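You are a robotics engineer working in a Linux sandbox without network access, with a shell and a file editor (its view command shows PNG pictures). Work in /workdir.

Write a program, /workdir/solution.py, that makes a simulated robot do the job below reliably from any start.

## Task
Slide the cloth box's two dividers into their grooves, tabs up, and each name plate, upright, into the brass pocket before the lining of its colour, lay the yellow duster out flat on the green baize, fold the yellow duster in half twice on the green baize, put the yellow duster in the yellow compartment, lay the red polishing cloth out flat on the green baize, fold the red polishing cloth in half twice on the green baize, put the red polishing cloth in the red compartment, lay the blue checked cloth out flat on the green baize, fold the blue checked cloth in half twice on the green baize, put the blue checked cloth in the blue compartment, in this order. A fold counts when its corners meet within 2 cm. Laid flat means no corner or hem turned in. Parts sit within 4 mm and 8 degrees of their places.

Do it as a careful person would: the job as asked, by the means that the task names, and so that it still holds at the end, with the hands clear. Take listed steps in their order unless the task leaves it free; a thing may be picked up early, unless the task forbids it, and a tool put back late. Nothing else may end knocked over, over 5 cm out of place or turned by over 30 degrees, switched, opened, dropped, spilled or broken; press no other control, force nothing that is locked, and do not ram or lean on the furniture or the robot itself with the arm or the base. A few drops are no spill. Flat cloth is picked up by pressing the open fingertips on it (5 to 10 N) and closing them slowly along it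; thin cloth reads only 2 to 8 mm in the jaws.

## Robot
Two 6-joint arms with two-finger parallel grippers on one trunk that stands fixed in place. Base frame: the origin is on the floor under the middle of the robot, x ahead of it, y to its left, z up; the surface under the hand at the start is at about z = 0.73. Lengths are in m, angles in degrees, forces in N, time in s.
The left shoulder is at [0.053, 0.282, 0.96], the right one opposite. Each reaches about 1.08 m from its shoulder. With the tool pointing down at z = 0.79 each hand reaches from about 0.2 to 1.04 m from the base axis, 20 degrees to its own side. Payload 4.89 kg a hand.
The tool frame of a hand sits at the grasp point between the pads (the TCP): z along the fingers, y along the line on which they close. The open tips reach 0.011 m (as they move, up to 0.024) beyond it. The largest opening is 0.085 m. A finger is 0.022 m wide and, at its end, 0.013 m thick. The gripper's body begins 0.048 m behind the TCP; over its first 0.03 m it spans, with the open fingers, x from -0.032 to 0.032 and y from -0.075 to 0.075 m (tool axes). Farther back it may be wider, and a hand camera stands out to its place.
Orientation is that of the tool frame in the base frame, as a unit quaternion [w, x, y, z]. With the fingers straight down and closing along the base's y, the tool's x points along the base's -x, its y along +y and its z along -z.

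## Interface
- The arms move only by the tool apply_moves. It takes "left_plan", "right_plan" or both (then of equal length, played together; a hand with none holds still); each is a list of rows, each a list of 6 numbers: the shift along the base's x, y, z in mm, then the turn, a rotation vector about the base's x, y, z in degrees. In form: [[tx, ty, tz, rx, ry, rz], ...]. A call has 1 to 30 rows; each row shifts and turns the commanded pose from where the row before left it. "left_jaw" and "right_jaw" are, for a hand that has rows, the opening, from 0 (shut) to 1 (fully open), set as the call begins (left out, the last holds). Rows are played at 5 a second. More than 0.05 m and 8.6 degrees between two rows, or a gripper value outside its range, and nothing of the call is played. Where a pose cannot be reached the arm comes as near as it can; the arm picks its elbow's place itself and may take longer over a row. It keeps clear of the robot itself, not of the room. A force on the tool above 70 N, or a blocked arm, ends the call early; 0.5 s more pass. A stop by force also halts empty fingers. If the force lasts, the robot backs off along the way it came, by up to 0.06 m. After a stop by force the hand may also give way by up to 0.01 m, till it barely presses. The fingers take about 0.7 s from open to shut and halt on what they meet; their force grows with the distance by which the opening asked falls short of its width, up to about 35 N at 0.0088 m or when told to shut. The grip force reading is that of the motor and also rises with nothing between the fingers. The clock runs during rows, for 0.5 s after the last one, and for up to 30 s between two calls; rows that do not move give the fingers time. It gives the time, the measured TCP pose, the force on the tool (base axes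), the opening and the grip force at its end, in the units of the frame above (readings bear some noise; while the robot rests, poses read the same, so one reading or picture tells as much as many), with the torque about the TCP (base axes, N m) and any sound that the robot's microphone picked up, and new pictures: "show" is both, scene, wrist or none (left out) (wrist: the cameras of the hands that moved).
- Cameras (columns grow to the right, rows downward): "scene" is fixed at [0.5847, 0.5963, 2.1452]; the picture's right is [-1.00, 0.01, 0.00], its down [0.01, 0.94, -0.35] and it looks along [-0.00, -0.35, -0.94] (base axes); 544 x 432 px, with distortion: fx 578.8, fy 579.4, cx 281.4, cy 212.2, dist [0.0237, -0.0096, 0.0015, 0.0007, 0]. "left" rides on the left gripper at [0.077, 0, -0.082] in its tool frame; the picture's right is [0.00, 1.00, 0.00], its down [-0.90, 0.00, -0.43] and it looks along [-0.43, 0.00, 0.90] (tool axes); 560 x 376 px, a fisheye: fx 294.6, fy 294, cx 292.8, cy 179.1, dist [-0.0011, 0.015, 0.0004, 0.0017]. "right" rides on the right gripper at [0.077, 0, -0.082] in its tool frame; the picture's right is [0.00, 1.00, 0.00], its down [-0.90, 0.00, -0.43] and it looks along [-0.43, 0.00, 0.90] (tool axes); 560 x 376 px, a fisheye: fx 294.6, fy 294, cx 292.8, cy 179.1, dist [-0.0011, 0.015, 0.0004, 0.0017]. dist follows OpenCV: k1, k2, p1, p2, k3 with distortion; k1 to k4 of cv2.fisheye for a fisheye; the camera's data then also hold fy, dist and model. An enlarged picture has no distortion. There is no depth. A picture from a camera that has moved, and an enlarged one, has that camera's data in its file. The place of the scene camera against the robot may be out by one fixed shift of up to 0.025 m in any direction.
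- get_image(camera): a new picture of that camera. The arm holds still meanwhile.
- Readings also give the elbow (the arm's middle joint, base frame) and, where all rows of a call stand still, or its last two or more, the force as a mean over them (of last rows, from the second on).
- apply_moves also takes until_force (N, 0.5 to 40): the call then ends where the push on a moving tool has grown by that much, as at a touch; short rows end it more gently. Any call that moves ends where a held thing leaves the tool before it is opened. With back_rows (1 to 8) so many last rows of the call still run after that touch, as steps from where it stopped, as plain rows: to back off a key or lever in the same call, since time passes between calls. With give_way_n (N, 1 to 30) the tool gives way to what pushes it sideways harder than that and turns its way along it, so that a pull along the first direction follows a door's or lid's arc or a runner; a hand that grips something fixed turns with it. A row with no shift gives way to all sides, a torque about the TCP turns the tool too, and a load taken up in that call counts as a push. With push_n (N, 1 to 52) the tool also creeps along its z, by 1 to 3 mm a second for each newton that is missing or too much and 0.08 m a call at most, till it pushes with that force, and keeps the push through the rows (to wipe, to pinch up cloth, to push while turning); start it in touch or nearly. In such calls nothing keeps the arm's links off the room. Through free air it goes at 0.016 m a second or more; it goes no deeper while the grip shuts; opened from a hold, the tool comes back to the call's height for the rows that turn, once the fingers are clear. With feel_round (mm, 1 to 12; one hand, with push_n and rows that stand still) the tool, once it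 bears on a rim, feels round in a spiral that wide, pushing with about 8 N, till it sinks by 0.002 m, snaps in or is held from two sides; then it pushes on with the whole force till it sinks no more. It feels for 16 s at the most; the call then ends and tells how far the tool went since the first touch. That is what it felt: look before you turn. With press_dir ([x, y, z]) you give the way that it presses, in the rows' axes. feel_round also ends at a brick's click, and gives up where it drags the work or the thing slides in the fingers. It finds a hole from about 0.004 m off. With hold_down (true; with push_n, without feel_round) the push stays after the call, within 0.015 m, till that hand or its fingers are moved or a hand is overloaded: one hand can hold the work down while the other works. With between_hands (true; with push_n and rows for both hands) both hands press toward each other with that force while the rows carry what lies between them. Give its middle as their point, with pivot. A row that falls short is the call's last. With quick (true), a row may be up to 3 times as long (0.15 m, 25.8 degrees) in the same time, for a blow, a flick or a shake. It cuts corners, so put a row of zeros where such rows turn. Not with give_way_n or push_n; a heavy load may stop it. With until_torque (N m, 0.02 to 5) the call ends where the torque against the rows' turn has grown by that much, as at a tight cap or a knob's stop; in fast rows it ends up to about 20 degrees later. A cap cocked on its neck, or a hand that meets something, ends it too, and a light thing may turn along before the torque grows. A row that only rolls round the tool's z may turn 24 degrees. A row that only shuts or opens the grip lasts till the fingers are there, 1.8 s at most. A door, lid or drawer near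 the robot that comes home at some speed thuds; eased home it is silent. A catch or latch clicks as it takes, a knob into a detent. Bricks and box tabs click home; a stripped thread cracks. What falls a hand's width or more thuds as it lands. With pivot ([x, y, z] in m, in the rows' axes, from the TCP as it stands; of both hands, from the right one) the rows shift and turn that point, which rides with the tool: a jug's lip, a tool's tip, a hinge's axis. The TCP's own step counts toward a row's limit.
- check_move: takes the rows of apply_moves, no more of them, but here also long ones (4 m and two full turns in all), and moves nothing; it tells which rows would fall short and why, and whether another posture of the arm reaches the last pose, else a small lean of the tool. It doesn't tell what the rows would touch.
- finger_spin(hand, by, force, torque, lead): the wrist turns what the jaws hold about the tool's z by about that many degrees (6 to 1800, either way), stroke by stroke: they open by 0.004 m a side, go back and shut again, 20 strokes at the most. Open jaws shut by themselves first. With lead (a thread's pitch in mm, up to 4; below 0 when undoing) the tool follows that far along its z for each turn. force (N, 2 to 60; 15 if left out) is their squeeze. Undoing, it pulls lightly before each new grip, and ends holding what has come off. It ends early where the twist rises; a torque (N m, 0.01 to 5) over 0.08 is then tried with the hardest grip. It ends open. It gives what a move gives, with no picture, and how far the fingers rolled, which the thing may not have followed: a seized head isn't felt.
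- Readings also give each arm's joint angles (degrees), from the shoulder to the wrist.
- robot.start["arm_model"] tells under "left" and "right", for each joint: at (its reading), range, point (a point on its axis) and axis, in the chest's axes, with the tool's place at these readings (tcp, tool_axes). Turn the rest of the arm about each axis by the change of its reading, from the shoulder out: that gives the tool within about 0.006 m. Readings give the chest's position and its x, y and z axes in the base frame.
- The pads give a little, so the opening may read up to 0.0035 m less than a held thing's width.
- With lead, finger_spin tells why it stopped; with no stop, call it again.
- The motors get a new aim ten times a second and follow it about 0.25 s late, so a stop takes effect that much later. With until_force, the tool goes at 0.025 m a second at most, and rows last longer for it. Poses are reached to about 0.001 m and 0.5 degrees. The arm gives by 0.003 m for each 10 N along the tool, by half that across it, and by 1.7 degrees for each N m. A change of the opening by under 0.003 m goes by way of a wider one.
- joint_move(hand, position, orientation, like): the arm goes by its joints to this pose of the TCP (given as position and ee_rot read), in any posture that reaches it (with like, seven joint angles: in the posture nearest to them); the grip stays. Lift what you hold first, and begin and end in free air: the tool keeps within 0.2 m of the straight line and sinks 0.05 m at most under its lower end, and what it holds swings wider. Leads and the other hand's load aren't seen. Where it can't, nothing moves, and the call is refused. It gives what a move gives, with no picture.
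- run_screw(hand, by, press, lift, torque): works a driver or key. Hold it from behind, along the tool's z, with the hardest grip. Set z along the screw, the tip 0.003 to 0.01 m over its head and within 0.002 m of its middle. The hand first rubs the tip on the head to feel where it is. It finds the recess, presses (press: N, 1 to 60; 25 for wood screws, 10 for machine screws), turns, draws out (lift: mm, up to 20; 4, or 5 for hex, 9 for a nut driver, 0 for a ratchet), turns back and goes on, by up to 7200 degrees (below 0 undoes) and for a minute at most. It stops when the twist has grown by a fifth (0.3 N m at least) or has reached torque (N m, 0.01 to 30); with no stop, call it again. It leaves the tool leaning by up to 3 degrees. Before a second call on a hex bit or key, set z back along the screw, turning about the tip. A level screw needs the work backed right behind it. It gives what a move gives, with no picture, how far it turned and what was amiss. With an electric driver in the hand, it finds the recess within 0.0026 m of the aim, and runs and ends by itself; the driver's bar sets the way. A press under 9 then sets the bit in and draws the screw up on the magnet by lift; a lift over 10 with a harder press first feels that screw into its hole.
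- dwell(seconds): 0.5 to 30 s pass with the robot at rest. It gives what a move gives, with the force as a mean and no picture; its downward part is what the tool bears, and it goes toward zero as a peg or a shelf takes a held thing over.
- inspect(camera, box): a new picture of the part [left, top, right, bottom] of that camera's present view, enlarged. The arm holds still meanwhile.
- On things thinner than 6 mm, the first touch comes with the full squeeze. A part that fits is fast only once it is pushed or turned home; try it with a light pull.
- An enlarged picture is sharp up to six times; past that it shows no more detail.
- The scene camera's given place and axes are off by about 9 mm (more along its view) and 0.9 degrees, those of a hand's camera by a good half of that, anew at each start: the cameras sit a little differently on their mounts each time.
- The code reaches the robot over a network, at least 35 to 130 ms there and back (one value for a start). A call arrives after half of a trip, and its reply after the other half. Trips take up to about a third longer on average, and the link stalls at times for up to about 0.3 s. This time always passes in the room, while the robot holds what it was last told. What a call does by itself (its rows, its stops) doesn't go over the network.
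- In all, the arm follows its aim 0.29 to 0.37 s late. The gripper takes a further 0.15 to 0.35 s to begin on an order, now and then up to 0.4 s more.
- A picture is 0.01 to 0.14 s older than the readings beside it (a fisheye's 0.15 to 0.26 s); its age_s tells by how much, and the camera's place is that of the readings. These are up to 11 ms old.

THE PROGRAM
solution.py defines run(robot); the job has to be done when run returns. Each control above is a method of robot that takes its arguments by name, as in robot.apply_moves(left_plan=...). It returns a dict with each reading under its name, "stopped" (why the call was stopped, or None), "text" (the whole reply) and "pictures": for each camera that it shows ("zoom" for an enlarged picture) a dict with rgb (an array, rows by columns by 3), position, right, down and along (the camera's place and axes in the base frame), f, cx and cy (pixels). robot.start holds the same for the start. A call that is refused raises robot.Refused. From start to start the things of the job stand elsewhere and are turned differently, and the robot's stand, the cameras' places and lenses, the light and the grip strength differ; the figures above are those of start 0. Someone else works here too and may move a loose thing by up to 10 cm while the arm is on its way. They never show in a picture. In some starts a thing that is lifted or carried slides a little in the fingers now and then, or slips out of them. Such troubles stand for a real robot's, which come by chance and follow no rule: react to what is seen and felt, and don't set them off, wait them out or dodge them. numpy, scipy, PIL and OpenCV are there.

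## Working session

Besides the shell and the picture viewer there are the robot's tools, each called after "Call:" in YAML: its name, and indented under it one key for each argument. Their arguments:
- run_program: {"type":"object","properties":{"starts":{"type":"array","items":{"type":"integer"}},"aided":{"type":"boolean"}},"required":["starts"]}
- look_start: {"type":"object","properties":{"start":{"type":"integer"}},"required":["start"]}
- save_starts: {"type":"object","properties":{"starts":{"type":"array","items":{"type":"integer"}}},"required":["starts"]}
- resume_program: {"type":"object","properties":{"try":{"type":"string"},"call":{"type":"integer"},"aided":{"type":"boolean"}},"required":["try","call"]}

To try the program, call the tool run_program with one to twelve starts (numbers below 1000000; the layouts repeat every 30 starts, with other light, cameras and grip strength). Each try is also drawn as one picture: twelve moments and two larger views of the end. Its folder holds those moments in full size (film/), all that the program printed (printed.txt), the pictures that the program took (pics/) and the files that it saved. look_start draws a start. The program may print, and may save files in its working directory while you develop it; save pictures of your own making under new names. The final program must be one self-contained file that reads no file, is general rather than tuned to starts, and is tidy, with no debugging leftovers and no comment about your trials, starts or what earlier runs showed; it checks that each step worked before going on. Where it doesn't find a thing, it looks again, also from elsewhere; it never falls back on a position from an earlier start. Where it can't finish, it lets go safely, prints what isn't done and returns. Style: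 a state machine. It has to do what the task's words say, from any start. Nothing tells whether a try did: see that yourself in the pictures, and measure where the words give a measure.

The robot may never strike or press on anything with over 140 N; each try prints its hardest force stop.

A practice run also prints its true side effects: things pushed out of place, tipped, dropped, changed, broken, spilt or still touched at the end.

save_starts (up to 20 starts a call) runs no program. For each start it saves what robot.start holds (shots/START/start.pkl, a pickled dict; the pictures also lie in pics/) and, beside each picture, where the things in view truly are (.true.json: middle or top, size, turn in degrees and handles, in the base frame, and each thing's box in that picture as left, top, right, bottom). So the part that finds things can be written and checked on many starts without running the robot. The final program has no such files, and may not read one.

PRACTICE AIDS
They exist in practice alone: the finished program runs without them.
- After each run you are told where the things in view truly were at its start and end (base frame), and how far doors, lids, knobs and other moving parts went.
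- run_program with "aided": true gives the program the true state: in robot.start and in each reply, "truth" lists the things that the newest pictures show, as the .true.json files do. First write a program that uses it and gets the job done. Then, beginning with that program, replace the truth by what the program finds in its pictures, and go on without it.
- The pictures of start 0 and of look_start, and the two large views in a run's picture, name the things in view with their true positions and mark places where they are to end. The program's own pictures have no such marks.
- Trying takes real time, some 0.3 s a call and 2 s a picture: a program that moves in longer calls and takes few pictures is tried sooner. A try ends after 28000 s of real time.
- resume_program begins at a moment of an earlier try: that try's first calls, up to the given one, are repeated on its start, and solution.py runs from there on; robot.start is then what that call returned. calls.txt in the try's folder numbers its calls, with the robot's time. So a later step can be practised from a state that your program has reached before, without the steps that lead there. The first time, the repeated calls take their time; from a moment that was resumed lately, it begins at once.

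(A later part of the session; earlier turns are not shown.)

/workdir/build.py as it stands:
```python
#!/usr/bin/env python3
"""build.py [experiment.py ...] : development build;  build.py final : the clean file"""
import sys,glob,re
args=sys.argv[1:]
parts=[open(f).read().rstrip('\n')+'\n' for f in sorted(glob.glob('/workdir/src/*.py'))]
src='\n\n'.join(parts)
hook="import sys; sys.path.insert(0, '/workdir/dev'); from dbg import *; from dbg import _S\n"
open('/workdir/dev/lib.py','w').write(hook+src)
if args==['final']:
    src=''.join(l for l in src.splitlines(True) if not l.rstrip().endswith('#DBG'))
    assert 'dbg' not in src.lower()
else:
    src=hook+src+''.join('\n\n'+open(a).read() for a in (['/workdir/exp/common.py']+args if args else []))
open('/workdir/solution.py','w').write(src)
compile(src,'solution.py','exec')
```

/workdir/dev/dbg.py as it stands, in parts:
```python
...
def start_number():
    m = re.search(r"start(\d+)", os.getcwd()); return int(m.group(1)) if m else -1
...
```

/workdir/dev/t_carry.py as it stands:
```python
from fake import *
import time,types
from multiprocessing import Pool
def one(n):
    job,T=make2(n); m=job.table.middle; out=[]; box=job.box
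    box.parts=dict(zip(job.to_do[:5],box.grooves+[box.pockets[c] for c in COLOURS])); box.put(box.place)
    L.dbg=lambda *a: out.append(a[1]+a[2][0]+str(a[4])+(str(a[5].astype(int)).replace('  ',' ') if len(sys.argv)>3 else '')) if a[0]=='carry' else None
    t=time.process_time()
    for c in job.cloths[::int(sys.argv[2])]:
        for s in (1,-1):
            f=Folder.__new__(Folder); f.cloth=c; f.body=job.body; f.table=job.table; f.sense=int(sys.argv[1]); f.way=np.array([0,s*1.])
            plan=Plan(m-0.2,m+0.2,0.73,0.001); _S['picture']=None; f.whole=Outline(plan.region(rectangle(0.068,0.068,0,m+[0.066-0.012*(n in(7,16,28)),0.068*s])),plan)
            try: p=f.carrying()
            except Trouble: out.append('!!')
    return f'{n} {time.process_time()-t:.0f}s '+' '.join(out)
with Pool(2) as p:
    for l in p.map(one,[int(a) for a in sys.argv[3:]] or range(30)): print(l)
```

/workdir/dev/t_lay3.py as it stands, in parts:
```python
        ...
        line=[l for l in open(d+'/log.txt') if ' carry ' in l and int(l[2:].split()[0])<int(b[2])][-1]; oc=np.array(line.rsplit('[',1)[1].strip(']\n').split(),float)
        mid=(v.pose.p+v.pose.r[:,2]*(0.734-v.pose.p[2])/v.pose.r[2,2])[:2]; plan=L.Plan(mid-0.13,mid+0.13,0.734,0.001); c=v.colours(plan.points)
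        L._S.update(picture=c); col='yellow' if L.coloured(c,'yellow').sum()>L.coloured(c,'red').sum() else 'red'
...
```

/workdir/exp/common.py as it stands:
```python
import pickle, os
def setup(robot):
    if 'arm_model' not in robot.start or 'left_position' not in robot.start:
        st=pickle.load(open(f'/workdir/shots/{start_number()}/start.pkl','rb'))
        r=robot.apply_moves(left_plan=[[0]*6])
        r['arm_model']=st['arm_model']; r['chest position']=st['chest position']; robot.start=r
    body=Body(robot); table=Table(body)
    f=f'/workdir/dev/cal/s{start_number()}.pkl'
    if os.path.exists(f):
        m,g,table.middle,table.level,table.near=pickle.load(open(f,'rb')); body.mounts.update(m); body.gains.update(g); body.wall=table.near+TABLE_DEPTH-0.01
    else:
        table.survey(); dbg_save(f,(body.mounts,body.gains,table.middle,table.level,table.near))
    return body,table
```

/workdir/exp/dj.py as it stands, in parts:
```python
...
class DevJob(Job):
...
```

View /workdir/v/c.png

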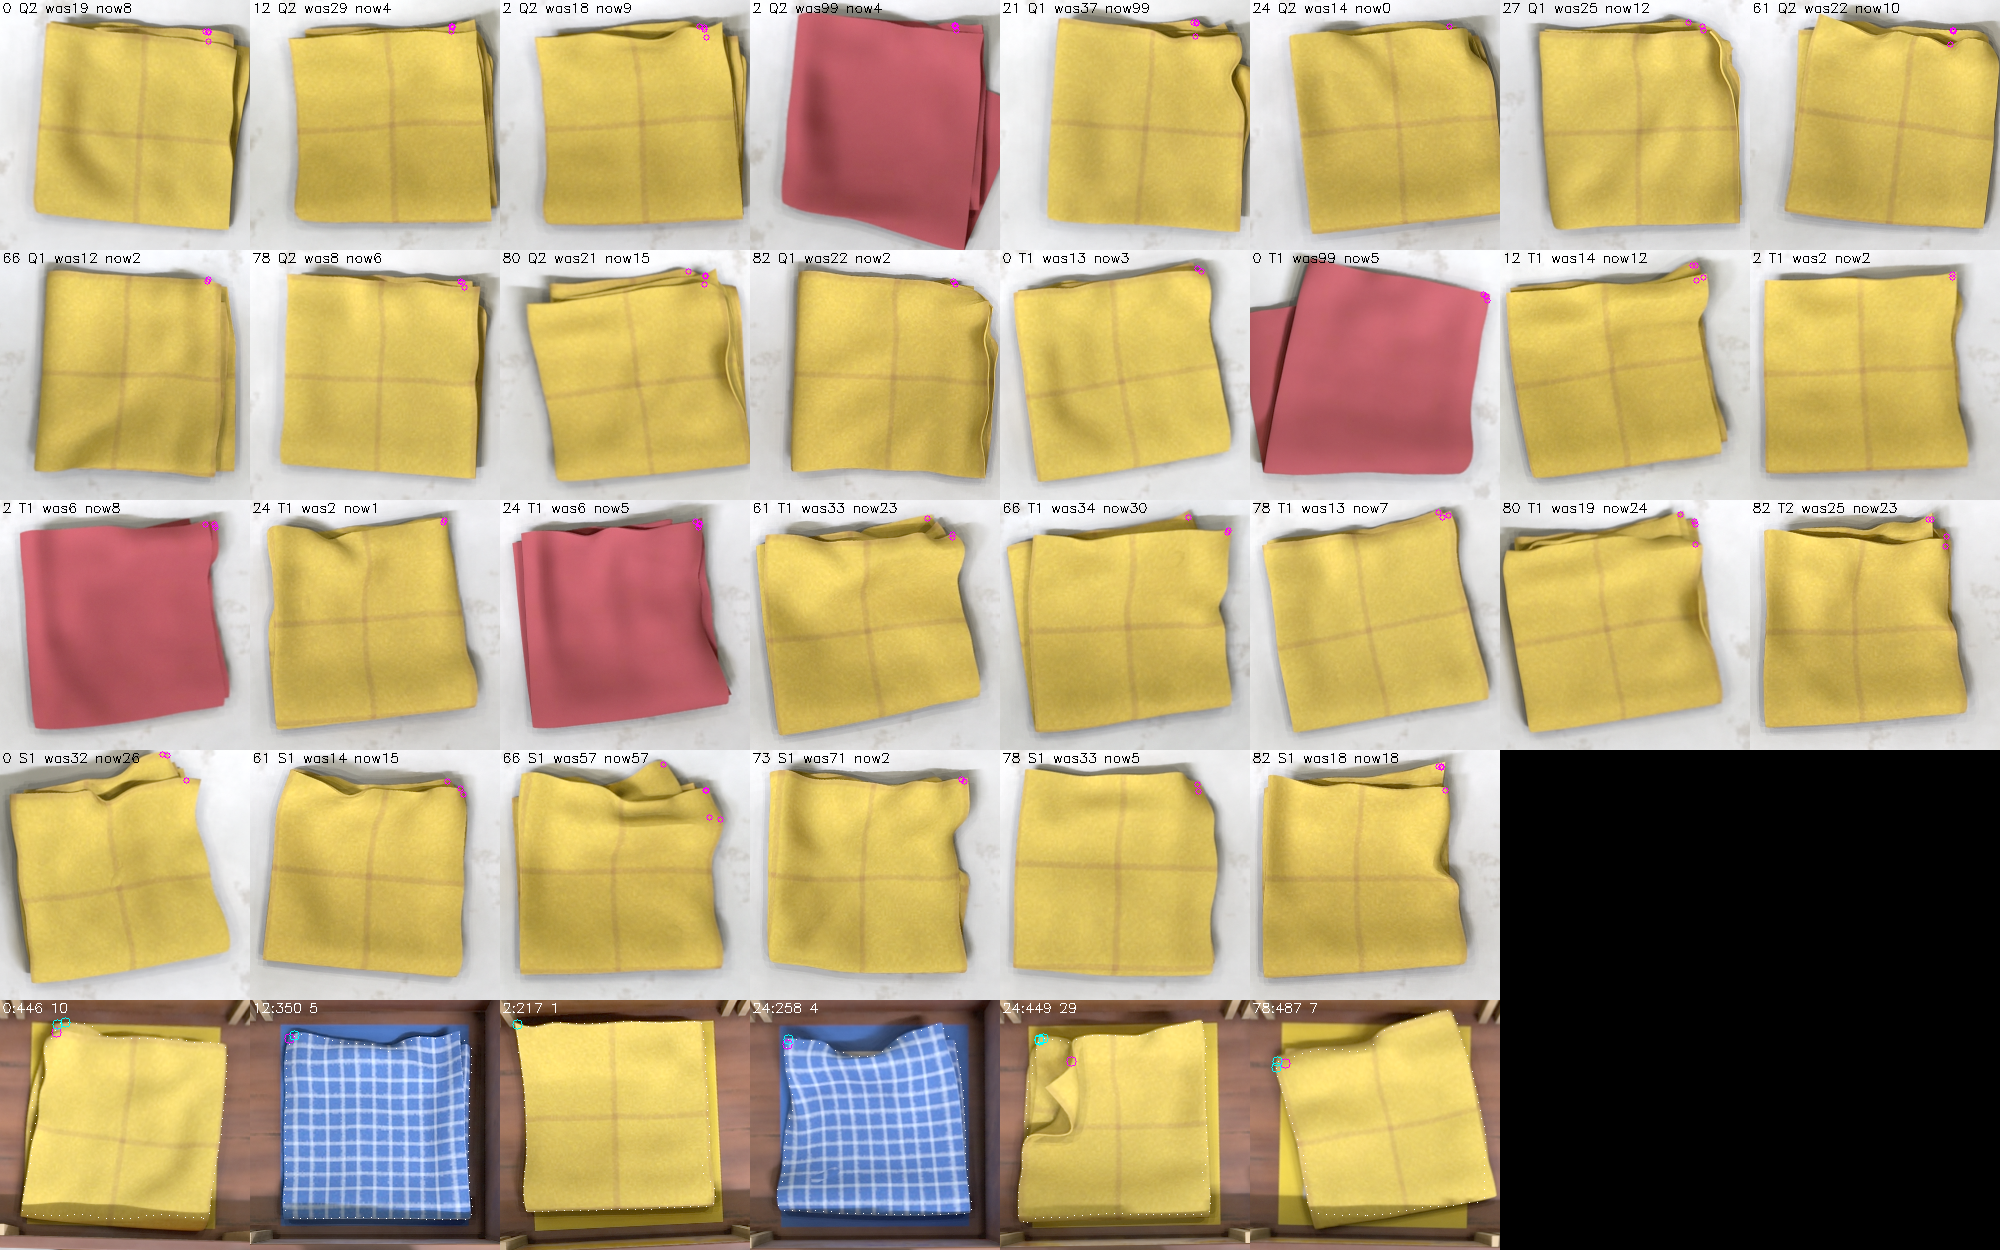

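```bash
cd /workdir/dev; sed -i "s/ _S\['picture'\]=None/ L._S['picture']=None/" t_carry.py; python3 t_carry.py 0 1 2>&1| paste - - | head -16; python3 t_carry.py 2 1 2>&1| paste - - | head -16; python3 t_carry.py 0 2 7 16 19 25 28 2>&1 | head
sed -i "s/plan=L.Plan(mid-0.13,mid+0.13,0.734,0.001)/plan=L.Plan(mid-0.19,mid+0.19,0.734,0.001)/" t_lay3.py;  python3 t_lay3.py 037 QT
```

```text
0 4s Q<r12 Q<r23 Q<l5 Q<l9 Q<r8 Q<r1	1 3s Q<r5 Q<r3 Q<r11 Q<r28 Q<r9 Q<r2
2 2s T>r11 Q<r1 T>l5 Q<l0 T>r15 Q<r2	3 3s Q<l5 Q<l3 Q<l5 Q<l4 Q<l5 Q<l3
4 4s Q<l2 Q<r9 Q<l5 Q<l9 Q<r2 Q<r4	5 4s Q<l2 Q<r5 Q<l3 Q<l5 Q<r4 Q<r1
6 4s Q<r6 Q<r3 Q<l4 Q<r5 Q<r6 Q<r2	7 1s T>r9 T>r11 T>r0 T>r-1 T>l6 T>l5
8 5s Q<l3 Q<r3 Q<l1 Q<l3 Q<r4 Q<r1	9 4s Q<r7 Q<r6 Q<l5 Q<l7 Q<r7 Q<r5
10 4s Q<r9 Q<r5 Q<l5 Q<l5 Q<r12 Q<r7	11 4s Q<r6 Q<r3 Q<l0 Q<r1 Q<r6 Q<r2
12 3s T>r9 Q<r0 T>l6 Q<r5 T>r6 Q<r-2	13 4s Q<r6 Q<r4 Q<l8 Q<l4 Q<r8 Q<r0
14 3s Q<r-1 Q<r3 Q<r3 Q<r4 Q<r-1 Q<r-1	15 4s Q<r6 Q<r4 Q<l4 Q<l6 Q<r6 Q<r2
16 1s T>r1 T>r2 T>r0 T>r-1 T>l-2 T>l1	17 3s Q<r6 Q<r5 Q<r12 Q<r29 Q<r6 Q<r4
18 3s Q<r5 Q<r8 Q<l9 Q<l9 Q<r4 Q<r1	19 1s T>r13 Q<r24 T>l22 Q>r74 T>r13 Q<r2
20 3s Q<r1 Q<r8 Q<l7 Q<l9 Q<r-3 Q<r1	21 3s Q<r12 Q<l25 Q<l3 Q<l11 Q<r4 Q<r3
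22 4s Q<r4 Q<r4 Q<l4 Q<l10 Q<r0 Q<r2	23 3s T>r7 Q<r3 T>l6 Q<r9 T>r-1 Q<r2
24 4s Q<r4 Q<r2 Q<l2 Q<l4 Q<r4 Q<r1	25 3s Q<l2 T>r5 Q<l5 T>l16 Q<r4 T>r-2
26 3s Q<r-2 Q<r4 Q<r4 Q<r10 Q<r-2 Q<r0	27 2s T>r17 Q<r9 T>l6 Q<l2 T>r16 Q<r2
28 3s T>l-1 Q<r-3 T>l-3 Q<l0 T>r15 Q<r-4	29 4s Q<r10 Q<r8 Q<l8 Q<l10 Q<r10 Q<r6
0 1s T>r16 T>r14 T>l14 T>l17 T>r10 T>r11	1 1s T>r16 T>r13 T>r17 T>r14 T>r15 T>r16
2 1s T>r11 T>r7 T>l5 T>r5 T>r15 T>r14	3 1s T>l15 T>l16 T>l17 T>l14 T>l14 T>r15
4 1s T>l14 T>r13 T>l15 T>l16 T>l15 T>r14	5 1s T>l10 T>r13 T>l15 T>l16 T>r8 T>r9
6 1s T>r17 T>r14 T>l13 T>r13 T>r15 T>r16	7 1s T>r9 T>r11 T>r0 T>r-1 T>l6 T>l5
8 1s T>l10 T>r10 T>l11 T>l13 T>r13 T>r11	9 1s T>r20 T>r16 T>l16 T>l19 T>r18 T>r17
10 1s T>l13 T>r13 T>l15 T>l15 T>r17 T>r14	11 1s T>l4 T>r6 T>l5 T>r5 T>r9 T>r10
12 1s T>r9 T>r6 T>l6 T>r5 T>r6 T>r8	13 1s T>r11 T>r14 T>l6 T>l9 T>r15 T>r12
14 1s T>r8 T>r7 T>r9 T>r6 T>r6 T>r9	15 1s T>l13 T>r14 T>l14 T>r13 T>r16 T>r15
16 1s T>r1 T>r2 T>r0 T>r-1 T>l-2 T>l1	17 1s T>r16 T>r15 T>r18 T>r14 T>r15 T>r16
18 1s T>r15 T>r14 T>l14 T>l17 T>r12 T>r13	19 1s T>r13 T>r15 T>l22 T>l28 T>r13 T>r12
20 1s T>r13 T>r14 T>l14 T>l17 T>r8 T>r7	21 1s T>r10 T>r13 T>l15 T>l16 T>r8 T>r7
22 1s T>r9 T>r10 T>l12 T>r13 T>r7 T>r7	23 1s T>r7 T>r6 T>l6 T>r5 T>r-1 T>r4
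24 1s T>r13 T>r10 T>l10 T>r13 T>r12 T>r12	25 1s T>l6 T>r5 T>l11 T>l16 T>r1 T>r-2
26 1s T>r7 T>r7 T>r15 T>r14 T>r0 T>r9	27 1s T>r17 T>r14 T>l6 T>l9 T>r16 T>r15
28 1s T>l-1 T>r-2 T>l-3 T>r-3 T>r15 T>r8	29 1s T>l13 T>r14 T>l14 T>r13 T>r16 T>r15
7 1s T>r9[6 0 6 0] T>r11[6 0 6 0] T>l6[6 0 6 0] T>l5[0 0 0 0]
16 1s T>r1[0 0 0 0] T>r2[0 0 0 0] T>l-2[0 0 0 0] T>l1[0 0 0 0]
19 1s T>r13[6 0 6 0] Q<r24[-10 -10 -10  0] T>r13[6 0 6 0] Q<r2[-10 -10 -10  0]
25 2s Q<l2[-10  0 -10  0] T>r5[6 0 6 0] Q<r4[-10  0 -10  0] T>r-2[0 0 0 0]
28 2s T>l-1[0 0 0 0] Q<r-3[-10  0 -10  0] T>r15[12 0 12 0] Q<r-4[-10  0 -10  0]
```

View /workdir/v/b.png

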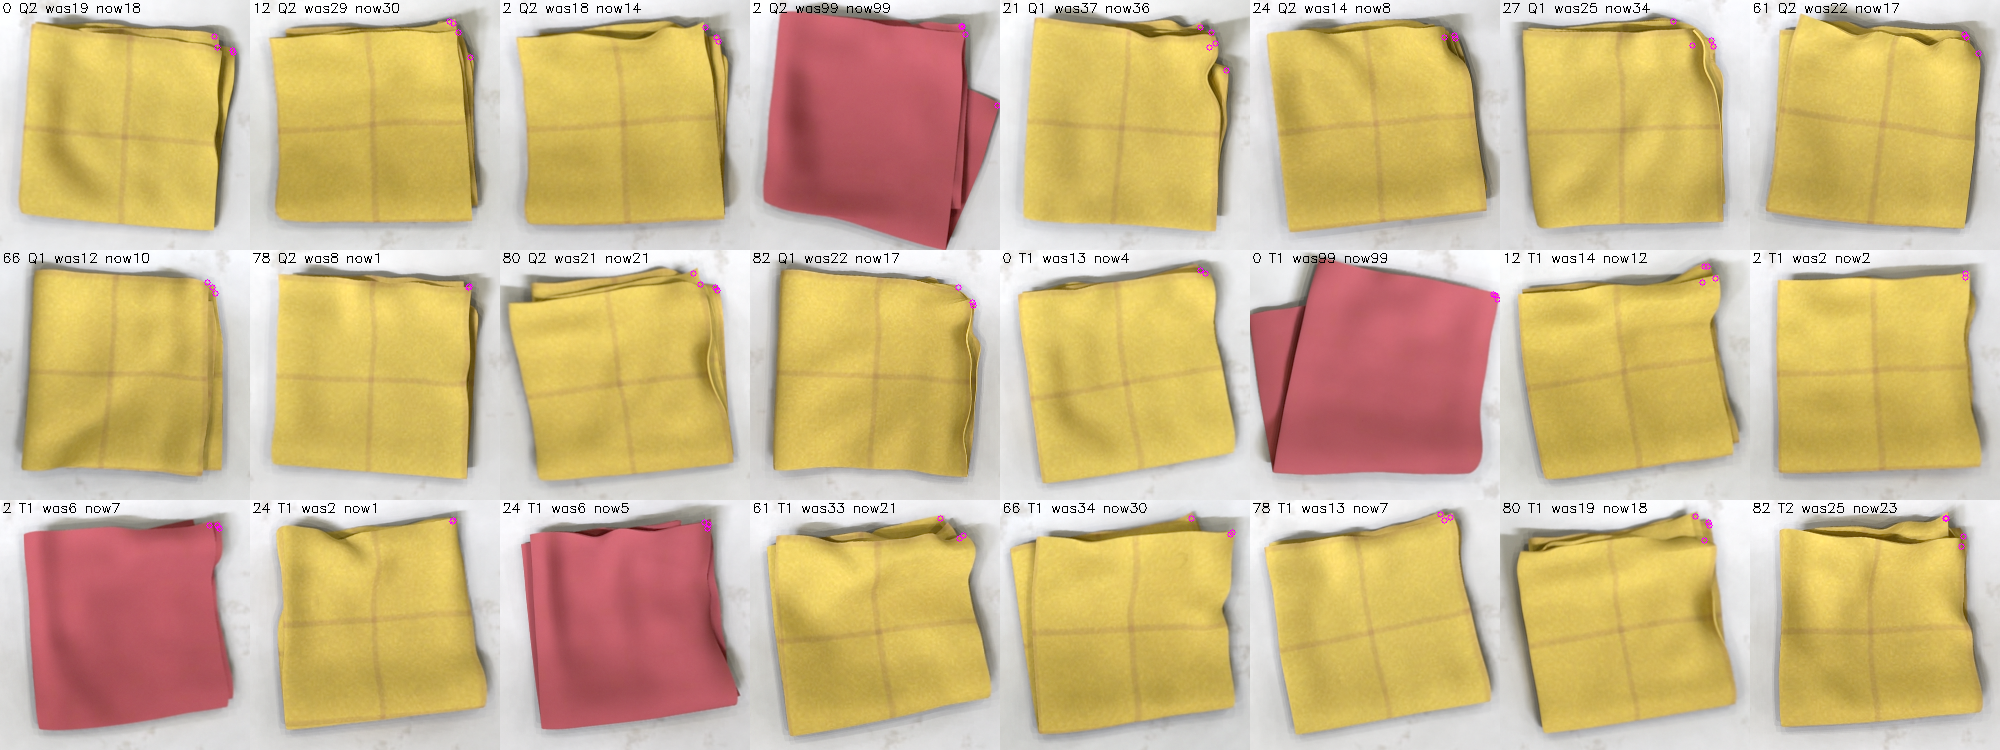

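```bash
cd /workdir; for r in 030 031 032 033 034 035 036 037; do echo $r $(tail -qn1 runs/${r}_*/log.txt | grep -o '^\[[^]]*\]' | head -4); done
cat > exp/e30.py <<'E'
import time as _time
class BoxJob(DevJob):
    def fold_once(self):
        self.folder.sense=[-1,2,-1,1][self.k%4]
        return DevJob.fold_once(self)
    def stow(self):
        state=DevJob.stow(self); self.k+=1
        return state
    @property
    def cap(self):
        if _time.monotonic()>self.until: return 0
        soon=self.folder is not None and self.state_name in ('CHECK_STRIP','FOLD_TWICE','CHECK_PACKET','STOW')
        return 1250 if soon else 1050
    state_name=''
    def check_strip(self):
        self.state_name='CHECK_STRIP'; return DevJob.check_strip(self)
    def spread(self):
        self.state_name=''; return DevJob.spread(self)
    def fetch(self):
        self.state_name=''; return DevJob.fetch(self)
    def check_stowed(self):
        self.state_name=''; return DevJob.check_stowed(self)
def run(robot):
    S=start_number()
    j=BoxJob(robot); j.k=S//2; j.until=_time.monotonic()+3000
    j.order=[0,1,2,3,4] if S in (0,21,19) else [0,1]
    j.run()
E
python3 build.py exp/dj.py exp/e30.py; cd dev; sed -i 's/out.append(a\[1\]\[0\]+str(round(a\[3\]))+.*if a\[0\]==.carry. else None/out.append(a[1]+a[2][0]) if a[0]=="carry" else None/' t_cloth.py; python3 t_cloth.py 3 26 19 7
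```

```text
030 [c1208 t1917 r5861] [c1285 t1930 r5797] [c1269 t1911 r5964] [c1185 t1912 r6115]
031 [c376 t627 r1725] [c364 t628 r2172] [c386 t638 r1858] [c459 t800 r2288]
032 [c457 t685 r1593] [c473 t682 r1699] [c475 t705 r1790] [c433 t682 r1655]
033 [c406 t684 r1958] [c334 t572 r2169] [c176 t289 r1088] [c194 t326 r1107]
034 [c406 t684 r1896] [c401 t690 r2041] [c451 t722 r1849] [c408 t696 r1931]
035 [c585 t962 r2191] [c625 t989 r2356] [c581 t979 r2295] [c614 t951 r2122]
036 [c1523 t2516 r5237] [c1565 t2533 r5073] [c1496 t2528 r5125] [c1611 t2521 r5768]
037 [c571 t921 r3210] [c616 t908 r2924] [c577 t904 r3137] [c606 t924 r3142]
3 [0.47 0.34] t427 Q<l | Q<l | fetch [-29.  16.] | g3=3 | e01 | e11 | e21 | e31 | Q<l | Q<l | fetch [-30.  15.] | g3=2 | ['flaw'] | Q<l | Q<l | fetch [-24.  23.] | g3=3
26 [ 0.57 -0.26] t434 Q<r | Q<r | fetch [-28. -16.] | g3=2 | e01 | e11 | e21 | e31 | Q<r | Q<r | fetch [-23. -22.] | g3=2 | ['flaw'] | Q<r | Q<r | fetch [-23. -23.] | g3=2
19 [ 0.67 -0.06] t416 Q<r | Q<r | fetch [-28.  17.] | g3=2 | e01 | e11 | e21 | e31 | Q>r | Q>r | fetch [-8. -4.] | g3=2 | ['flaw'] | Q<r | Q<r | fetch [-24. -23.] | g3=2
7 [0.67 0.04] t401 T>r | T>r | fetch [  5. -17.] | g3=2 | e01 | e10 | e20 | e31 | T>r | T>r | fetch [ 20. -20.] | g3=2 | ['flaw'] | T>l | T>l | fetch [  5. -18.] | g3=2
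```

```bash
cd /workdir; sed -i 's/if _time.monotonic()>self.until: return 0/late=_time.monotonic()-self.until/; s/return 1250 if soon else 1050/return 9999 if late<(250 if soon else 0) else 0/; s/+3000/+2650/' exp/e30.py; python3 build.py exp/dj.py exp/e30.py; sed -n 9,14p exp/e30.py; grep -n "MOST_TIME =" solution.py
```

```text
    @property
    def cap(self):
        late=_time.monotonic()-self.until
        soon=self.folder is not None and self.state_name in ('CHECK_STRIP','FOLD_TWICE','CHECK_PACKET','STOW')
        return 9999 if late<(250 if soon else 0) else 0
    state_name=''
2798:MOST_TIME = 2500
```

Call:
run_program:
  starts: [0,3,4,7,9,17,19,21,26,65,74,80]

```text
start 0: the program ran to its end; ended at 895 s after 621 calls; force stops 0; side effects: none; picture: runs/038_start0/film.png
truly, at the start (base frame, m): cloth box middle [0.885, -0.061, 0.755], turned -91.0 degrees; divider middle [0.816, -0.378, 0.768], turned -88.0 degrees; divider middle [0.818, -0.422, 0.768], turned -88.0 degrees; red name plate middle [0.58, -0.386, 0.766], turned -109.0 degrees; yellow name plate middle [0.625, -0.402, 0.766], turned -109.0 degrees; blue name plate middle [0.535, -0.37, 0.766], turned -109.0 degrees; yellow duster middle [0.57, 0.346, 0.747]; green baize top [0.618, 0.04, 0.73], turned -90.0 degrees; yellow compartment top [0.892, -0.061, 0.736], turned -91.0 degrees; red polishing cloth middle [0.835, 0.399, 0.746]; red compartment top [0.897, 0.115, 0.736], turned -91.0 degrees; blue checked cloth middle [0.592, -0.246, 0.744]; blue compartment top [0.888, -0.237, 0.736], turned -91.0 degrees; plate block middle [0.58, -0.386, 0.74], turned -109.0 degrees; slotted block middle [0.817, -0.4, 0.74], turned -88.0 degrees
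truly, at the end (base frame, m): cloth box middle [0.884, -0.063, 0.755], turned -91.0 degrees; divider middle [0.894, 0.024, 0.769], turned -91.0 degrees; divider middle [0.889, -0.151, 0.769], turned -91.0 degrees; red name plate middle [0.794, 0.115, 0.769], turned -91.0 degrees; yellow name plate middle [0.79, -0.061, 0.769], turned -91.0 degrees; blue name plate middle [0.784, -0.237, 0.769], turned -91.0 degrees; yellow duster middle [0.884, -0.06, 0.745]; green baize top [0.618, 0.04, 0.73], turned -90.0 degrees; yellow compartment top [0.891, -0.063, 0.736], turned -91.0 degrees; red polishing cloth middle [0.835, 0.399, 0.746]; red compartment top [0.895, 0.113, 0.736], turned -91.0 degrees; blue checked cloth middle [0.591, -0.246, 0.744]; blue compartment top [0.886, -0.239, 0.736], turned -91.0 degrees; slotted block middle [0.817, -0.4, 0.74], turned -88.0 degrees
CHECK_STOWED: the yellow duster does not lie well in its compartment

start 3: the program ran to its end; ended at 669 s after 458 calls; force stops 3, the hardest at 70 N; side effects: none; picture: runs/038_start3/film.png
truly, at the start (base frame, m): cloth box middle [0.737, 0.276, 0.755], turned -90.0 degrees; divider middle [0.615, -0.05, 0.768], turned -96.0 degrees; divider middle [0.611, -0.094, 0.768], turned -96.0 degrees; red name plate middle [0.41, -0.113, 0.766], turned -92.0 degrees; yellow name plate middle [0.458, -0.114, 0.766], turned -92.0 degrees; blue name plate middle [0.362, -0.111, 0.766], turned -92.0 degrees; yellow duster middle [0.438, 0.699, 0.744]; green baize top [0.467, 0.34, 0.73], turned -90.0 degrees; yellow compartment top [0.744, 0.276, 0.736], turned -90.0 degrees; red polishing cloth middle [0.695, 0.666, 0.749]; red compartment top [0.745, 0.452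, 0.736], turned -90.0 degrees; blue checked cloth middle [0.478, 0.039, 0.749]; blue compartment top [0.744, 0.1, 0.736], turned -90.0 degrees; slotted block middle [0.613, -0.072, 0.74], turned -96.0 degrees; plate block middle [0.41, -0.113, 0.74], turned -92.0 degrees
truly, at the end (base frame, m): cloth box middle [0.737, 0.276, 0.755], turned -90.0 degrees; divider middle [0.744, 0.364, 0.769], turned -90.0 degrees; divider middle [0.743, 0.187, 0.769], turned -90.0 degrees; red name plate middle [0.41, -0.113, 0.766], turned -92.0 degrees; yellow name plate middle [0.458, -0.114, 0.766], turned -92.0 degrees; blue name plate middle [0.362, -0.111, 0.766], turned -92.0 degrees; yellow duster middle [0.438, 0.699, 0.744]; green baize top [0.467, 0.34, 0.73], turned -90.0 degrees; yellow compartment top [0.743, 0.276, 0.736], turned -90.0 degrees; red polishing cloth middle [0.746, 0.45, 0.745]; red compartment top [0.744, 0.452, 0.736], turned -90.0 degrees; blue checked cloth middle [0.475, 0.319, 0.736]; blue compartment top [0.743, 0.1, 0.736], turned -90.0 degrees; slotted block middle [0.613, -0.071, 0.74], turned -96.0 degrees; plate block middle [0.41, -0.113, 0.74], turned -92.0 degrees
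truly, parts that move: door lever turns from 0 (shut) to 40 (open) degrees: -0 at the start, -0 to -0 on the way, -0 at the end
SPREAD: the left hand did not get where it was sent

start 4: the program ran to its end; ended at 763 s after 530 calls; force stops 0; side effects: none; picture: runs/038_start4/film.png
truly, at the start (base frame, m): cloth box middle [0.788, 0.026, 0.755], turned -91.0 degrees; divider middle [0.673, -0.308, 0.768], turned -101.0 degrees; divider middle [0.664, -0.351, 0.768], turned -101.0 degrees; red name plate middle [0.452, -0.309, 0.766], turned -79.0 degrees; yellow name plate middle [0.499, -0.3, 0.766], turned -79.0 degrees; blue name plate middle [0.405, -0.318, 0.766], turned -79.0 degrees; yellow duster middle [0.457, 0.5, 0.747]; green baize top [0.517, 0.09, 0.73], turned -90.0 degrees; yellow compartment top [0.794, 0.026, 0.736], turned -91.0 degrees; red polishing cloth middle [0.738, 0.412, 0.746]; red compartment top [0.796, 0.202, 0.736], turned -91.0 degrees; blue checked cloth middle [0.511, -0.19, 0.748]; blue compartment top [0.792, -0.15, 0.736], turned -91.0 degrees; slotted block middle [0.668, -0.33, 0.74], turned -101.0 degrees; plate block middle [0.452, -0.309, 0.74], turned -79.0 degrees
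truly, at the end (base frame, m): cloth box middle [0.786, 0.025, 0.755], turned -91.0 degrees; divider middle [0.792, -0.063, 0.769], turned -91.0 degrees; divider middle [0.795, 0.113, 0.769], turned -91.0 degrees; red name plate middle [0.452, -0.309, 0.766], turned -79.0 degrees; yellow name plate middle [0.499, -0.3, 0.766], turned -79.0 degrees; blue name plate middle [0.405, -0.318, 0.766], turned -79.0 degrees; yellow duster middle [0.572, 0.073, 0.736]; green baize top [0.517, 0.09, 0.73], turned -90.0 degrees; yellow compartment top [0.793, 0.025, 0.736], turned -91.0 degrees; red polishing cloth middle [0.738, 0.412, 0.746]; red compartment top [0.795, 0.201, 0.736], turned -91.0 degrees; blue checked cloth middle [0.786, -0.153, 0.745]; blue compartment top [0.791, -0.151, 0.736], turned -91.0 degrees; slotted block middle [0.668, -0.33, 0.74], turned -101.0 degrees; plate block middle [0.452, -0.309, 0.74], turned -79.0 degrees
SPREAD: the cloth was not caught by both hands
CHECK_STOWED: the blue checked cloth does not lie well in its compartment

start 7: the program ran to its end; ended at 914 s after 624 calls; force stops 0; side effects: none; picture: runs/038_start7/film.png
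truly, at the start (base frame, m): cloth box middle [0.906, -0.059, 0.755], turned 91.0 degrees; divider middle [0.808, -0.385, 0.768], turned -91.0 degrees; divider middle [0.808, -0.429, 0.768], turned -91.0 degrees; red name plate middle [0.608, -0.37, 0.766], turned -94.0 degrees; yellow name plate middle [0.656, -0.374, 0.766], turned -94.0 degrees; blue name plate middle [0.56, -0.367, 0.766], turned -94.0 degrees; yellow duster middle [0.623, 0.388, 0.745]; green baize top [0.667, 0.04, 0.73], turned -90.0 degrees; yellow compartment top [0.899, -0.059, 0.736], turned 91.0 degrees; red polishing cloth middle [0.91, 0.385, 0.747]; red compartment top [0.904, -0.235, 0.736], turned 91.0 degrees; blue checked cloth middle [0.654, -0.219, 0.747]; blue compartment top [0.895, 0.117, 0.736], turned 91.0 degrees; plate block middle [0.608, -0.37, 0.74], turned -94.0 degrees; slotted block middle [0.808, -0.407, 0.74], turned -91.0 degrees
truly, at the end (base frame, m): cloth box middle [0.908, -0.058, 0.755], turned 91.0 degrees; divider middle [0.9, 0.029, 0.769], turned -89.0 degrees; divider middle [0.904, -0.147, 0.769], turned -89.0 degrees; red name plate middle [0.608, -0.37, 0.766], turned -94.0 degrees; yellow name plate middle [0.656, -0.374, 0.766], turned -94.0 degrees; blue name plate middle [0.56, -0.367, 0.766], turned -94.0 degrees; yellow duster middle [0.649, 0.032, 0.732]; green baize top [0.667, 0.04, 0.73], turned -90.0 degrees; yellow compartment top [0.901, -0.059, 0.736], turned 91.0 degrees; red polishing cloth middle [0.91, 0.385, 0.747]; red compartment top [0.904, -0.235, 0.736], turned 91.0 degrees; blue checked cloth middle [0.653, -0.219, 0.746]; blue compartment top [0.898, 0.117, 0.736], turned 91.0 degrees; plate block middle [0.608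, -0.37, 0.74], turned -94.0 degrees; slotted block middle [0.808, -0.408, 0.74], turned -91.0 degrees
SPREAD: the cloth was not caught by both hands

start 9: the program ran to its end; ended at 861 s after 642 calls; force stops 0; side effects: none; picture: runs/038_start9/film.png
truly, at the start (base frame, m): cloth box middle [0.844, -0.056, 0.755], turned -90.0 degrees; divider middle [0.742, -0.369, 0.768], turned -92.0 degrees; divider middle [0.74, -0.412, 0.768], turned -92.0 degrees; red name plate middle [0.495, -0.38, 0.766], turned -99.0 degrees; yellow name plate middle [0.542, -0.387, 0.766], turned -99.0 degrees; blue name plate middle [0.447, -0.372, 0.766], turned -99.0 degrees; yellow duster middle [0.547, 0.398, 0.745]; green baize top [0.567, 0.04, 0.73], turned -90.0 degrees; yellow compartment top [0.851, -0.056, 0.736], turned -90.0 degrees; red polishing cloth middle [0.809, 0.426, 0.747]; red compartment top [0.85, 0.12, 0.736], turned -90.0 degrees; blue checked cloth middle [0.559, -0.237, 0.747]; blue compartment top [0.851, -0.232, 0.736], turned -90.0 degrees; plate block middle [0.495, -0.38, 0.74], turned -99.0 degrees; slotted block middle [0.741, -0.39, 0.74], turned -92.0 degrees
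truly, at the end (base frame, m): cloth box middle [0.84, -0.055, 0.755], turned -90.0 degrees; divider middle [0.846, 0.032, 0.769], turned -90.0 degrees; divider middle [0.848, -0.144, 0.769], turned -90.0 degrees; red name plate middle [0.495, -0.38, 0.766], turned -99.0 degrees; yellow name plate middle [0.542, -0.387, 0.766], turned -99.0 degrees; blue name plate middle [0.447, -0.372, 0.766], turned -99.0 degrees; yellow duster middle [0.853, -0.048, 0.744]; green baize top [0.567, 0.04, 0.73], turned -90.0 degrees; yellow compartment top [0.847, -0.055, 0.736], turned -90.0 degrees; red polishing cloth middle [0.789, 0.108, 0.753]; red compartment top [0.846, 0.121, 0.736], turned -90.0 degrees; blue checked cloth middle [0.537, -0.007, 0.739]; blue compartment top [0.848, -0.231, 0.736], turned -90.0 degrees; plate block middle [0.495, -0.38, 0.74], turned -99.0 degrees; slotted block middle [0.741, -0.391, 0.74], turned -92.0 degrees
truly, parts that move: door lever turns from 0 (shut) to 40 (open) degrees: -0 at the start, -0 to -0 on the way, -0 at the end
FOLD_TWICE: the cloth's edge was not caught
FOLD_TWICE: the cloth's edge was not caught

start 17: the program ran to its end; ended at 829 s after 589 calls; force stops 1, the hardest at 90 N; side effects: duster is still touched; picture: runs/038_start17/film.png
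truly, at the start (base frame, m): cloth box middle [0.893, -0.195, 0.755], turned -90.0 degrees; divider middle [0.764, -0.514, 0.768], turned -90.0 degrees; divider middle [0.764, -0.558, 0.768], turned -90.0 degrees; red name plate middle [0.567, -0.511, 0.766], turned -97.0 degrees; yellow name plate middle [0.615, -0.516, 0.766], turned -97.0 degrees; blue name plate middle [0.52, -0.505, 0.766], turned -97.0 degrees; yellow duster middle [0.563, 0.276, 0.746]; green baize top [0.618, -0.11, 0.73], turned -90.0 degrees; yellow compartment top [0.899, -0.195, 0.736], turned -90.0 degrees; red polishing cloth middle [0.852, 0.211, 0.747]; red compartment top [0.899, -0.019, 0.736], turned -90.0 degrees; blue checked cloth middle [0.612, -0.402, 0.745]; blue compartment top [0.899, -0.371, 0.736], turned -90.0 degrees; plate block middle [0.567, -0.511, 0.74], turned -97.0 degrees; slotted block middle [0.764, -0.536, 0.74], turned -90.0 degrees
truly, at the end (base frame, m): cloth box middle [0.892, -0.195, 0.755], turned -90.0 degrees; divider middle [0.9, -0.283, 0.769], turned -90.0 degrees; divider middle [0.899, -0.107, 0.769], turned -90.0 degrees; red name plate middle [0.57, -0.508, 0.766], turned -97.0 degrees; yellow name plate middle [0.616, -0.513, 0.766], turned -97.0 degrees; blue name plate middle [0.52, -0.502, 0.766], turned -97.0 degrees; yellow duster middle [0.695, -0.096, 0.74]; green baize top [0.618, -0.11, 0.73], turned -90.0 degrees; yellow compartment top [0.899, -0.195, 0.736], turned -90.0 degrees; red polishing cloth middle [0.897, -0.021, 0.742]; red compartment top [0.899, -0.019, 0.736], turned -90.0 degrees; blue checked cloth middle [0.895, -0.371, 0.741]; blue compartment top [0.9, -0.371, 0.736], turned -90.0 degrees; slotted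 block middle [0.764, -0.538, 0.74], turned -91.0 degrees; plate block middle [0.568, -0.508, 0.74], turned -97.0 degrees
truly, parts that move: door lever turns from 0 (shut) to 40 (open) degrees: -0 at the start, -0 to -0 on the way, -0 at the end
FETCH: the right hand did not get where it was sent

start 19: the program ran to its end; ended at 900 s after 664 calls; force stops 0; side effects: none; picture: runs/038_start19/film.png
truly, at the start (base frame, m): cloth box middle [0.93, -0.136, 0.755], turned -89.0 degrees; divider middle [0.881, -0.455, 0.768], turned -97.0 degrees; divider middle [0.875, -0.498, 0.768], turned -97.0 degrees; red name plate middle [0.632, -0.492, 0.766], turned -68.0 degrees; yellow name plate middle [0.677, -0.474, 0.766], turned -68.0 degrees; blue name plate middle [0.588, -0.51, 0.766], turned -68.0 degrees; yellow duster middle [0.639, 0.279, 0.748]; green baize top [0.668, -0.06, 0.73], turned -90.0 degrees; yellow compartment top [0.937, -0.136, 0.736], turned -89.0 degrees; red polishing cloth middle [0.909, 0.285, 0.746]; red compartment top [0.934, 0.04, 0.736], turned -89.0 degrees; blue checked cloth middle [0.696, -0.344, 0.745]; blue compartment top [0.941, -0.312, 0.736], turned -89.0 degrees; plate block middle [0.632, -0.492, 0.74], turned -68.0 degrees; slotted block middle [0.878, -0.476, 0.74], turned -97.0 degrees
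truly, at the end (base frame, m): cloth box middle [0.928, -0.137, 0.755], turned -91.0 degrees; divider middle [0.933, -0.225, 0.769], turned -91.0 degrees; divider middle [0.936, -0.049, 0.769], turned -91.0 degrees; red name plate middle [0.836, 0.04, 0.769], turned -91.0 degrees; yellow name plate middle [0.833, -0.135, 0.769], turned -91.0 degrees; blue name plate middle [0.83, -0.312, 0.769], turned -91.0 degrees; yellow duster middle [0.639, 0.279, 0.748]; green baize top [0.668, -0.06, 0.73], turned -90.0 degrees; yellow compartment top [0.935, -0.137, 0.736], turned -91.0 degrees; red polishing cloth middle [0.936, 0.049, 0.747]; red compartment top [0.937, 0.039, 0.736], turned -91.0 degrees; blue checked cloth middle [0.631, -0.088, 0.739]; blue compartment top [0.932, -0.313, 0.736], turned -91.0 degrees; plate block middle [0.632, -0.492, 0.74], turned -68.0 degrees; slotted block middle [0.878, -0.477, 0.74], turned -97.0 degrees
truly, parts that move: door lever turns from 0 (shut) to 40 (open) degrees: -0 at the start, -0 to -0 on the way, -0 at the end
CHECK_STOWED: the red polishing cloth does not lie well in its compartment

start 21: the program ran to its end; ended at 880 s after 664 calls; force stops 0; side effects: none; picture: runs/038_start21/film.png
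truly, at the start (base frame, m): cloth box middle [0.882, -0.029, 0.755], turned -92.0 degrees; divider middle [0.812, -0.336, 0.768], turned -91.0 degrees; divider middle [0.812, -0.38, 0.768], turned -91.0 degrees; red name plate middle [0.567, -0.383, 0.766], turned -63.0 degrees; yellow name plate middle [0.609, -0.361, 0.766], turned -63.0 degrees; blue name plate middle [0.524, -0.405, 0.766], turned -63.0 degrees; yellow duster middle [0.589, 0.404, 0.744]; green baize top [0.618, 0.04, 0.73], turned -90.0 degrees; yellow compartment top [0.888, -0.029, 0.736], turned -92.0 degrees; red polishing cloth middle [0.862, 0.422, 0.745]; red compartment top [0.893, 0.147, 0.736], turned -92.0 degrees; blue checked cloth middle [0.59, -0.245, 0.749]; blue compartment top [0.884, -0.205, 0.736], turned -92.0 degrees; plate block middle [0.567, -0.383, 0.74], turned -63.0 degrees
truly, at the end (base frame, m): cloth box middle [0.886, -0.028, 0.755], turned -93.0 degrees; divider middle [0.888, -0.117, 0.769], turned -93.0 degrees; divider middle [0.897, 0.059, 0.769], turned -93.0 degrees; red name plate middle [0.8, 0.152, 0.769], turned -93.0 degrees; yellow name plate middle [0.79, -0.024, 0.769], turned -93.0 degrees; blue name plate middle [0.782, -0.2, 0.769], turned -93.0 degrees; yellow duster middle [0.589, 0.404, 0.744]; green baize top [0.618, 0.04, 0.73], turned -90.0 degrees; yellow compartment top [0.892, -0.029, 0.736], turned -93.0 degrees; red polishing cloth middle [0.904, 0.147, 0.746]; red compartment top [0.9, 0.147, 0.736], turned -93.0 degrees; blue checked cloth middle [0.588, 0.033, 0.738]; blue compartment top [0.884, -0.205, 0.736], turned -93.0 degrees; plate block middle [0.566, -0.383, 0.74], turned -63.0 degrees; slotted block middle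 [0.812, -0.359, 0.74], turned -91.0 degrees
truly, parts that move: door lever turns from 0 (shut) to 40 (open) degrees: -0 at the start, -0 to -0 on the way, -0 at the end
INSERT: the yellow name plate did not go in
FOLD_TWICE: the cloth's edge was not caught
SPREAD: the left hand did not get where it was sent

start 26: the program ran to its end; ended at 892 s after 637 calls; force stops 0; side effects: none; picture: runs/038_start26/film.png
truly, at the start (base frame, m): cloth box middle [0.828, -0.334, 0.755], turned -93.0 degrees; divider middle [0.751, -0.679, 0.768], turned -93.0 degrees; divider middle [0.748, -0.723, 0.768], turned -93.0 degrees; red name plate middle [0.523, -0.661, 0.766], turned -62.0 degrees; yellow name plate middle [0.566, -0.639, 0.766], turned -62.0 degrees; blue name plate middle [0.481, -0.683, 0.766], turned -62.0 degrees; yellow duster middle [0.501, 0.082, 0.745]; green baize top [0.568, -0.26, 0.73], turned -90.0 degrees; yellow compartment top [0.835, -0.334, 0.736], turned -93.0 degrees; red polishing cloth middle [0.797, 0.087, 0.744]; red compartment top [0.844, -0.159, 0.736], turned -93.0 degrees; blue checked cloth middle [0.578, -0.532, 0.748]; blue compartment top [0.826, -0.51, 0.736], turned -93.0 degrees; plate block middle [0.523, -0.661, 0.74], turned -62.0 degrees; slotted block middle [0.75, -0.701, 0.74], turned -93.0 degrees
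truly, at the end (base frame, m): cloth box middle [0.827, -0.334, 0.755], turned -93.0 degrees; divider middle [0.839, -0.247, 0.769], turned -93.0 degrees; divider middle [0.83, -0.423, 0.769], turned -93.0 degrees; red name plate middle [0.523, -0.661, 0.766], turned -62.0 degrees; yellow name plate middle [0.566, -0.639, 0.766], turned -62.0 degrees; blue name plate middle [0.481, -0.683, 0.766], turned -62.0 degrees; yellow duster middle [0.501, 0.082, 0.745]; green baize top [0.568, -0.26, 0.73], turned -90.0 degrees; yellow compartment top [0.834, -0.335, 0.736], turned -93.0 degrees; red polishing cloth middle [0.845, -0.158, 0.744]; red compartment top [0.843, -0.159, 0.736], turned -93.0 degrees; blue checked cloth middle [0.578, -0.532, 0.748]; blue compartment top [0.826, -0.51, 0.736], turned -93.0 degrees
truly, parts that move: door lever turns from 0 (shut) to 40 (open) degrees: -0 at the start, -0 to -0 on the way, -0 at the end
CHECK_STOWED: the red polishing cloth does not lie well in its compartment

start 65: the program ran to its end; ended at 777 s after 578 calls; force stops 0; side effects: none; picture: runs/038_start65/film.png
truly, at the start (base frame, m): cloth box middle [0.784, -0.007, 0.755], turned -91.0 degrees; divider middle [0.705, -0.34, 0.768], turned -92.0 degrees; divider middle [0.703, -0.384, 0.768], turned -92.0 degrees; red name plate middle [0.499, -0.309, 0.766], turned -89.0 degrees; yellow name plate middle [0.547, -0.308, 0.766], turned -89.0 degrees; blue name plate middle [0.451, -0.31, 0.766], turned -89.0 degrees; yellow duster middle [0.498, 0.48, 0.745]; green baize top [0.518, 0.09, 0.73], turned -90.0 degrees; yellow compartment top [0.791, -0.007, 0.736], turned -91.0 degrees; red polishing cloth middle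 [0.77, 0.473, 0.746]; red compartment top [0.795, 0.169, 0.736], turned -91.0 degrees; blue checked cloth middle [0.514, -0.196, 0.75]; blue compartment top [0.786, -0.183, 0.736], turned -91.0 degrees; plate block middle [0.499, -0.309, 0.74], turned -89.0 degrees; slotted block middle [0.704, -0.362, 0.74], turned -92.0 degrees
truly, at the end (base frame, m): cloth box middle [0.782, -0.006, 0.755], turned -92.0 degrees; divider middle [0.791, 0.082, 0.769], turned -92.0 degrees; divider middle [0.786, -0.095, 0.769], turned -92.0 degrees; red name plate middle [0.499, -0.309, 0.766], turned -89.0 degrees; yellow name plate middle [0.547, -0.308, 0.766], turned -89.0 degrees; blue name plate middle [0.451, -0.31, 0.766], turned -89.0 degrees; yellow duster middle [0.498, 0.48, 0.745]; green baize top [0.518, 0.09, 0.73], turned -90.0 degrees; yellow compartment top [0.788, -0.007, 0.736], turned -92.0 degrees; red polishing cloth middle [0.77, 0.473, 0.746]; red compartment top [0.794, 0.169, 0.736], turned -92.0 degrees; blue checked cloth middle [0.775, -0.179, 0.746]; blue compartment top [0.783, -0.183, 0.736], turned -92.0 degrees; slotted block middle [0.704, -0.362, 0.74], turned -92.0 degrees; plate block middle [0.499, -0.309, 0.74], turned -89.0 degrees
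CHECK_STOWED: the blue checked cloth does not lie well in its compartment

start 74: the program ran to its end; ended at 725 s after 526 calls; force stops 0; side effects: none; picture: runs/038_start74/film.png
truly, at the start (base frame, m): cloth box middle [0.827, -0.247, 0.755], turned -91.0 degrees; divider middle [0.716, -0.577, 0.768], turned -96.0 degrees; divider middle [0.712, -0.62, 0.768], turned -96.0 degrees; red name plate middle [0.503, -0.548, 0.766], turned -76.0 degrees; yellow name plate middle [0.55, -0.536, 0.766], turned -76.0 degrees; blue name plate middle [0.457, -0.56, 0.766], turned -76.0 degrees; yellow duster middle [0.532, 0.234, 0.747]; green baize top [0.568, -0.16, 0.73], turned -90.0 degrees; yellow compartment top [0.833, -0.247, 0.736], turned -91.0 degrees; red polishing cloth middle [0.804, 0.148, 0.745]; red compartment top [0.836, -0.072, 0.736], turned -91.0 degrees; blue checked cloth middle [0.557, -0.436, 0.745]; blue compartment top [0.83, -0.423, 0.736], turned -91.0 degrees; plate block middle [0.503, -0.548, 0.74], turned -76.0 degrees; slotted block middle [0.714, -0.598, 0.74], turned -96.0 degrees
truly, at the end (base frame, m): cloth box middle [0.827, -0.247, 0.755], turned -91.0 degrees; divider middle [0.834, -0.334, 0.769], turned -91.0 degrees; divider middle [0.836, -0.159, 0.769], turned -91.0 degrees; red name plate middle [0.503, -0.548, 0.766], turned -76.0 degrees; yellow name plate middle [0.55, -0.536, 0.766], turned -76.0 degrees; blue name plate middle [0.457, -0.56, 0.766], turned -76.0 degrees; yellow duster middle [0.577, -0.177, 0.74]; green baize top [0.568, -0.16, 0.73], turned -90.0 degrees; yellow compartment top [0.834, -0.247, 0.736], turned -91.0 degrees; red polishing cloth middle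 [0.804, 0.148, 0.745]; red compartment top [0.836, -0.071, 0.736], turned -91.0 degrees; blue checked cloth middle [0.833, -0.42, 0.743]; blue compartment top [0.832, -0.423, 0.736], turned -91.0 degrees; plate block middle [0.503, -0.548, 0.74], turned -76.0 degrees; slotted block middle [0.714, -0.598, 0.74], turned -96.0 degrees

start 80: the program ran to its end; ended at 813 s after 584 calls; force stops 0; side effects: none; picture: runs/038_start80/film.png
truly, at the start (base frame, m): cloth box middle [0.884, -0.1, 0.755], turned -92.0 degrees; divider middle [0.802, -0.428, 0.768], turned -92.0 degrees; divider middle [0.801, -0.472, 0.768], turned -92.0 degrees; red name plate middle [0.601, -0.444, 0.766], turned -94.0 degrees; yellow name plate middle [0.649, -0.447, 0.766], turned -94.0 degrees; blue name plate middle [0.554, -0.441, 0.766], turned -94.0 degrees; yellow duster middle [0.556, 0.335, 0.745]; green baize top [0.618, -0.01, 0.73], turned -90.0 degrees; yellow compartment top [0.891, -0.1, 0.736], turned -92.0 degrees; red polishing cloth middle [0.863, 0.335, 0.749]; red compartment top [0.895, 0.076, 0.736], turned -92.0 degrees; blue checked cloth middle [0.616, -0.322, 0.747]; blue compartment top [0.886, -0.276, 0.736], turned -92.0 degrees; plate block middle [0.601, -0.444, 0.74], turned -94.0 degrees; slotted block middle [0.802, -0.45, 0.74], turned -92.0 degrees
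truly, at the end (base frame, m): cloth box middle [0.88, -0.102, 0.755], turned -91.0 degrees; divider middle [0.884, -0.191, 0.769], turned -91.0 degrees; divider middle [0.887, -0.015, 0.769], turned -91.0 degrees; red name plate middle [0.601, -0.444, 0.766], turned -94.0 degrees; yellow name plate middle [0.649, -0.447, 0.766], turned -94.0 degrees; blue name plate middle [0.554, -0.441, 0.766], turned -94.0 degrees; yellow duster middle [0.556, 0.335, 0.745]; green baize top [0.618, -0.01, 0.73], turned -90.0 degrees; yellow compartment top [0.886, -0.103, 0.736], turned -91.0 degrees; red polishing cloth middle [0.892, 0.07, 0.743]; red compartment top [0.889, 0.073, 0.736], turned -91.0 degrees; blue checked cloth middle [0.616, -0.322, 0.747]; blue compartment top [0.883, -0.278, 0.736], turned -91.0 degrees; plate block middle [0.601, -0.444, 0.74], turned -94.0 degrees; slotted block middle [0.801, -0.452, 0.74], turned -92.0 degrees
truly, parts that move: door lever turns from 0 (shut) to 40 (open) degrees: -0 at the start, -0 to -0 on the way, -0 at the end
CHECK_STOWED: the red polishing cloth does not lie well in its compartment
```

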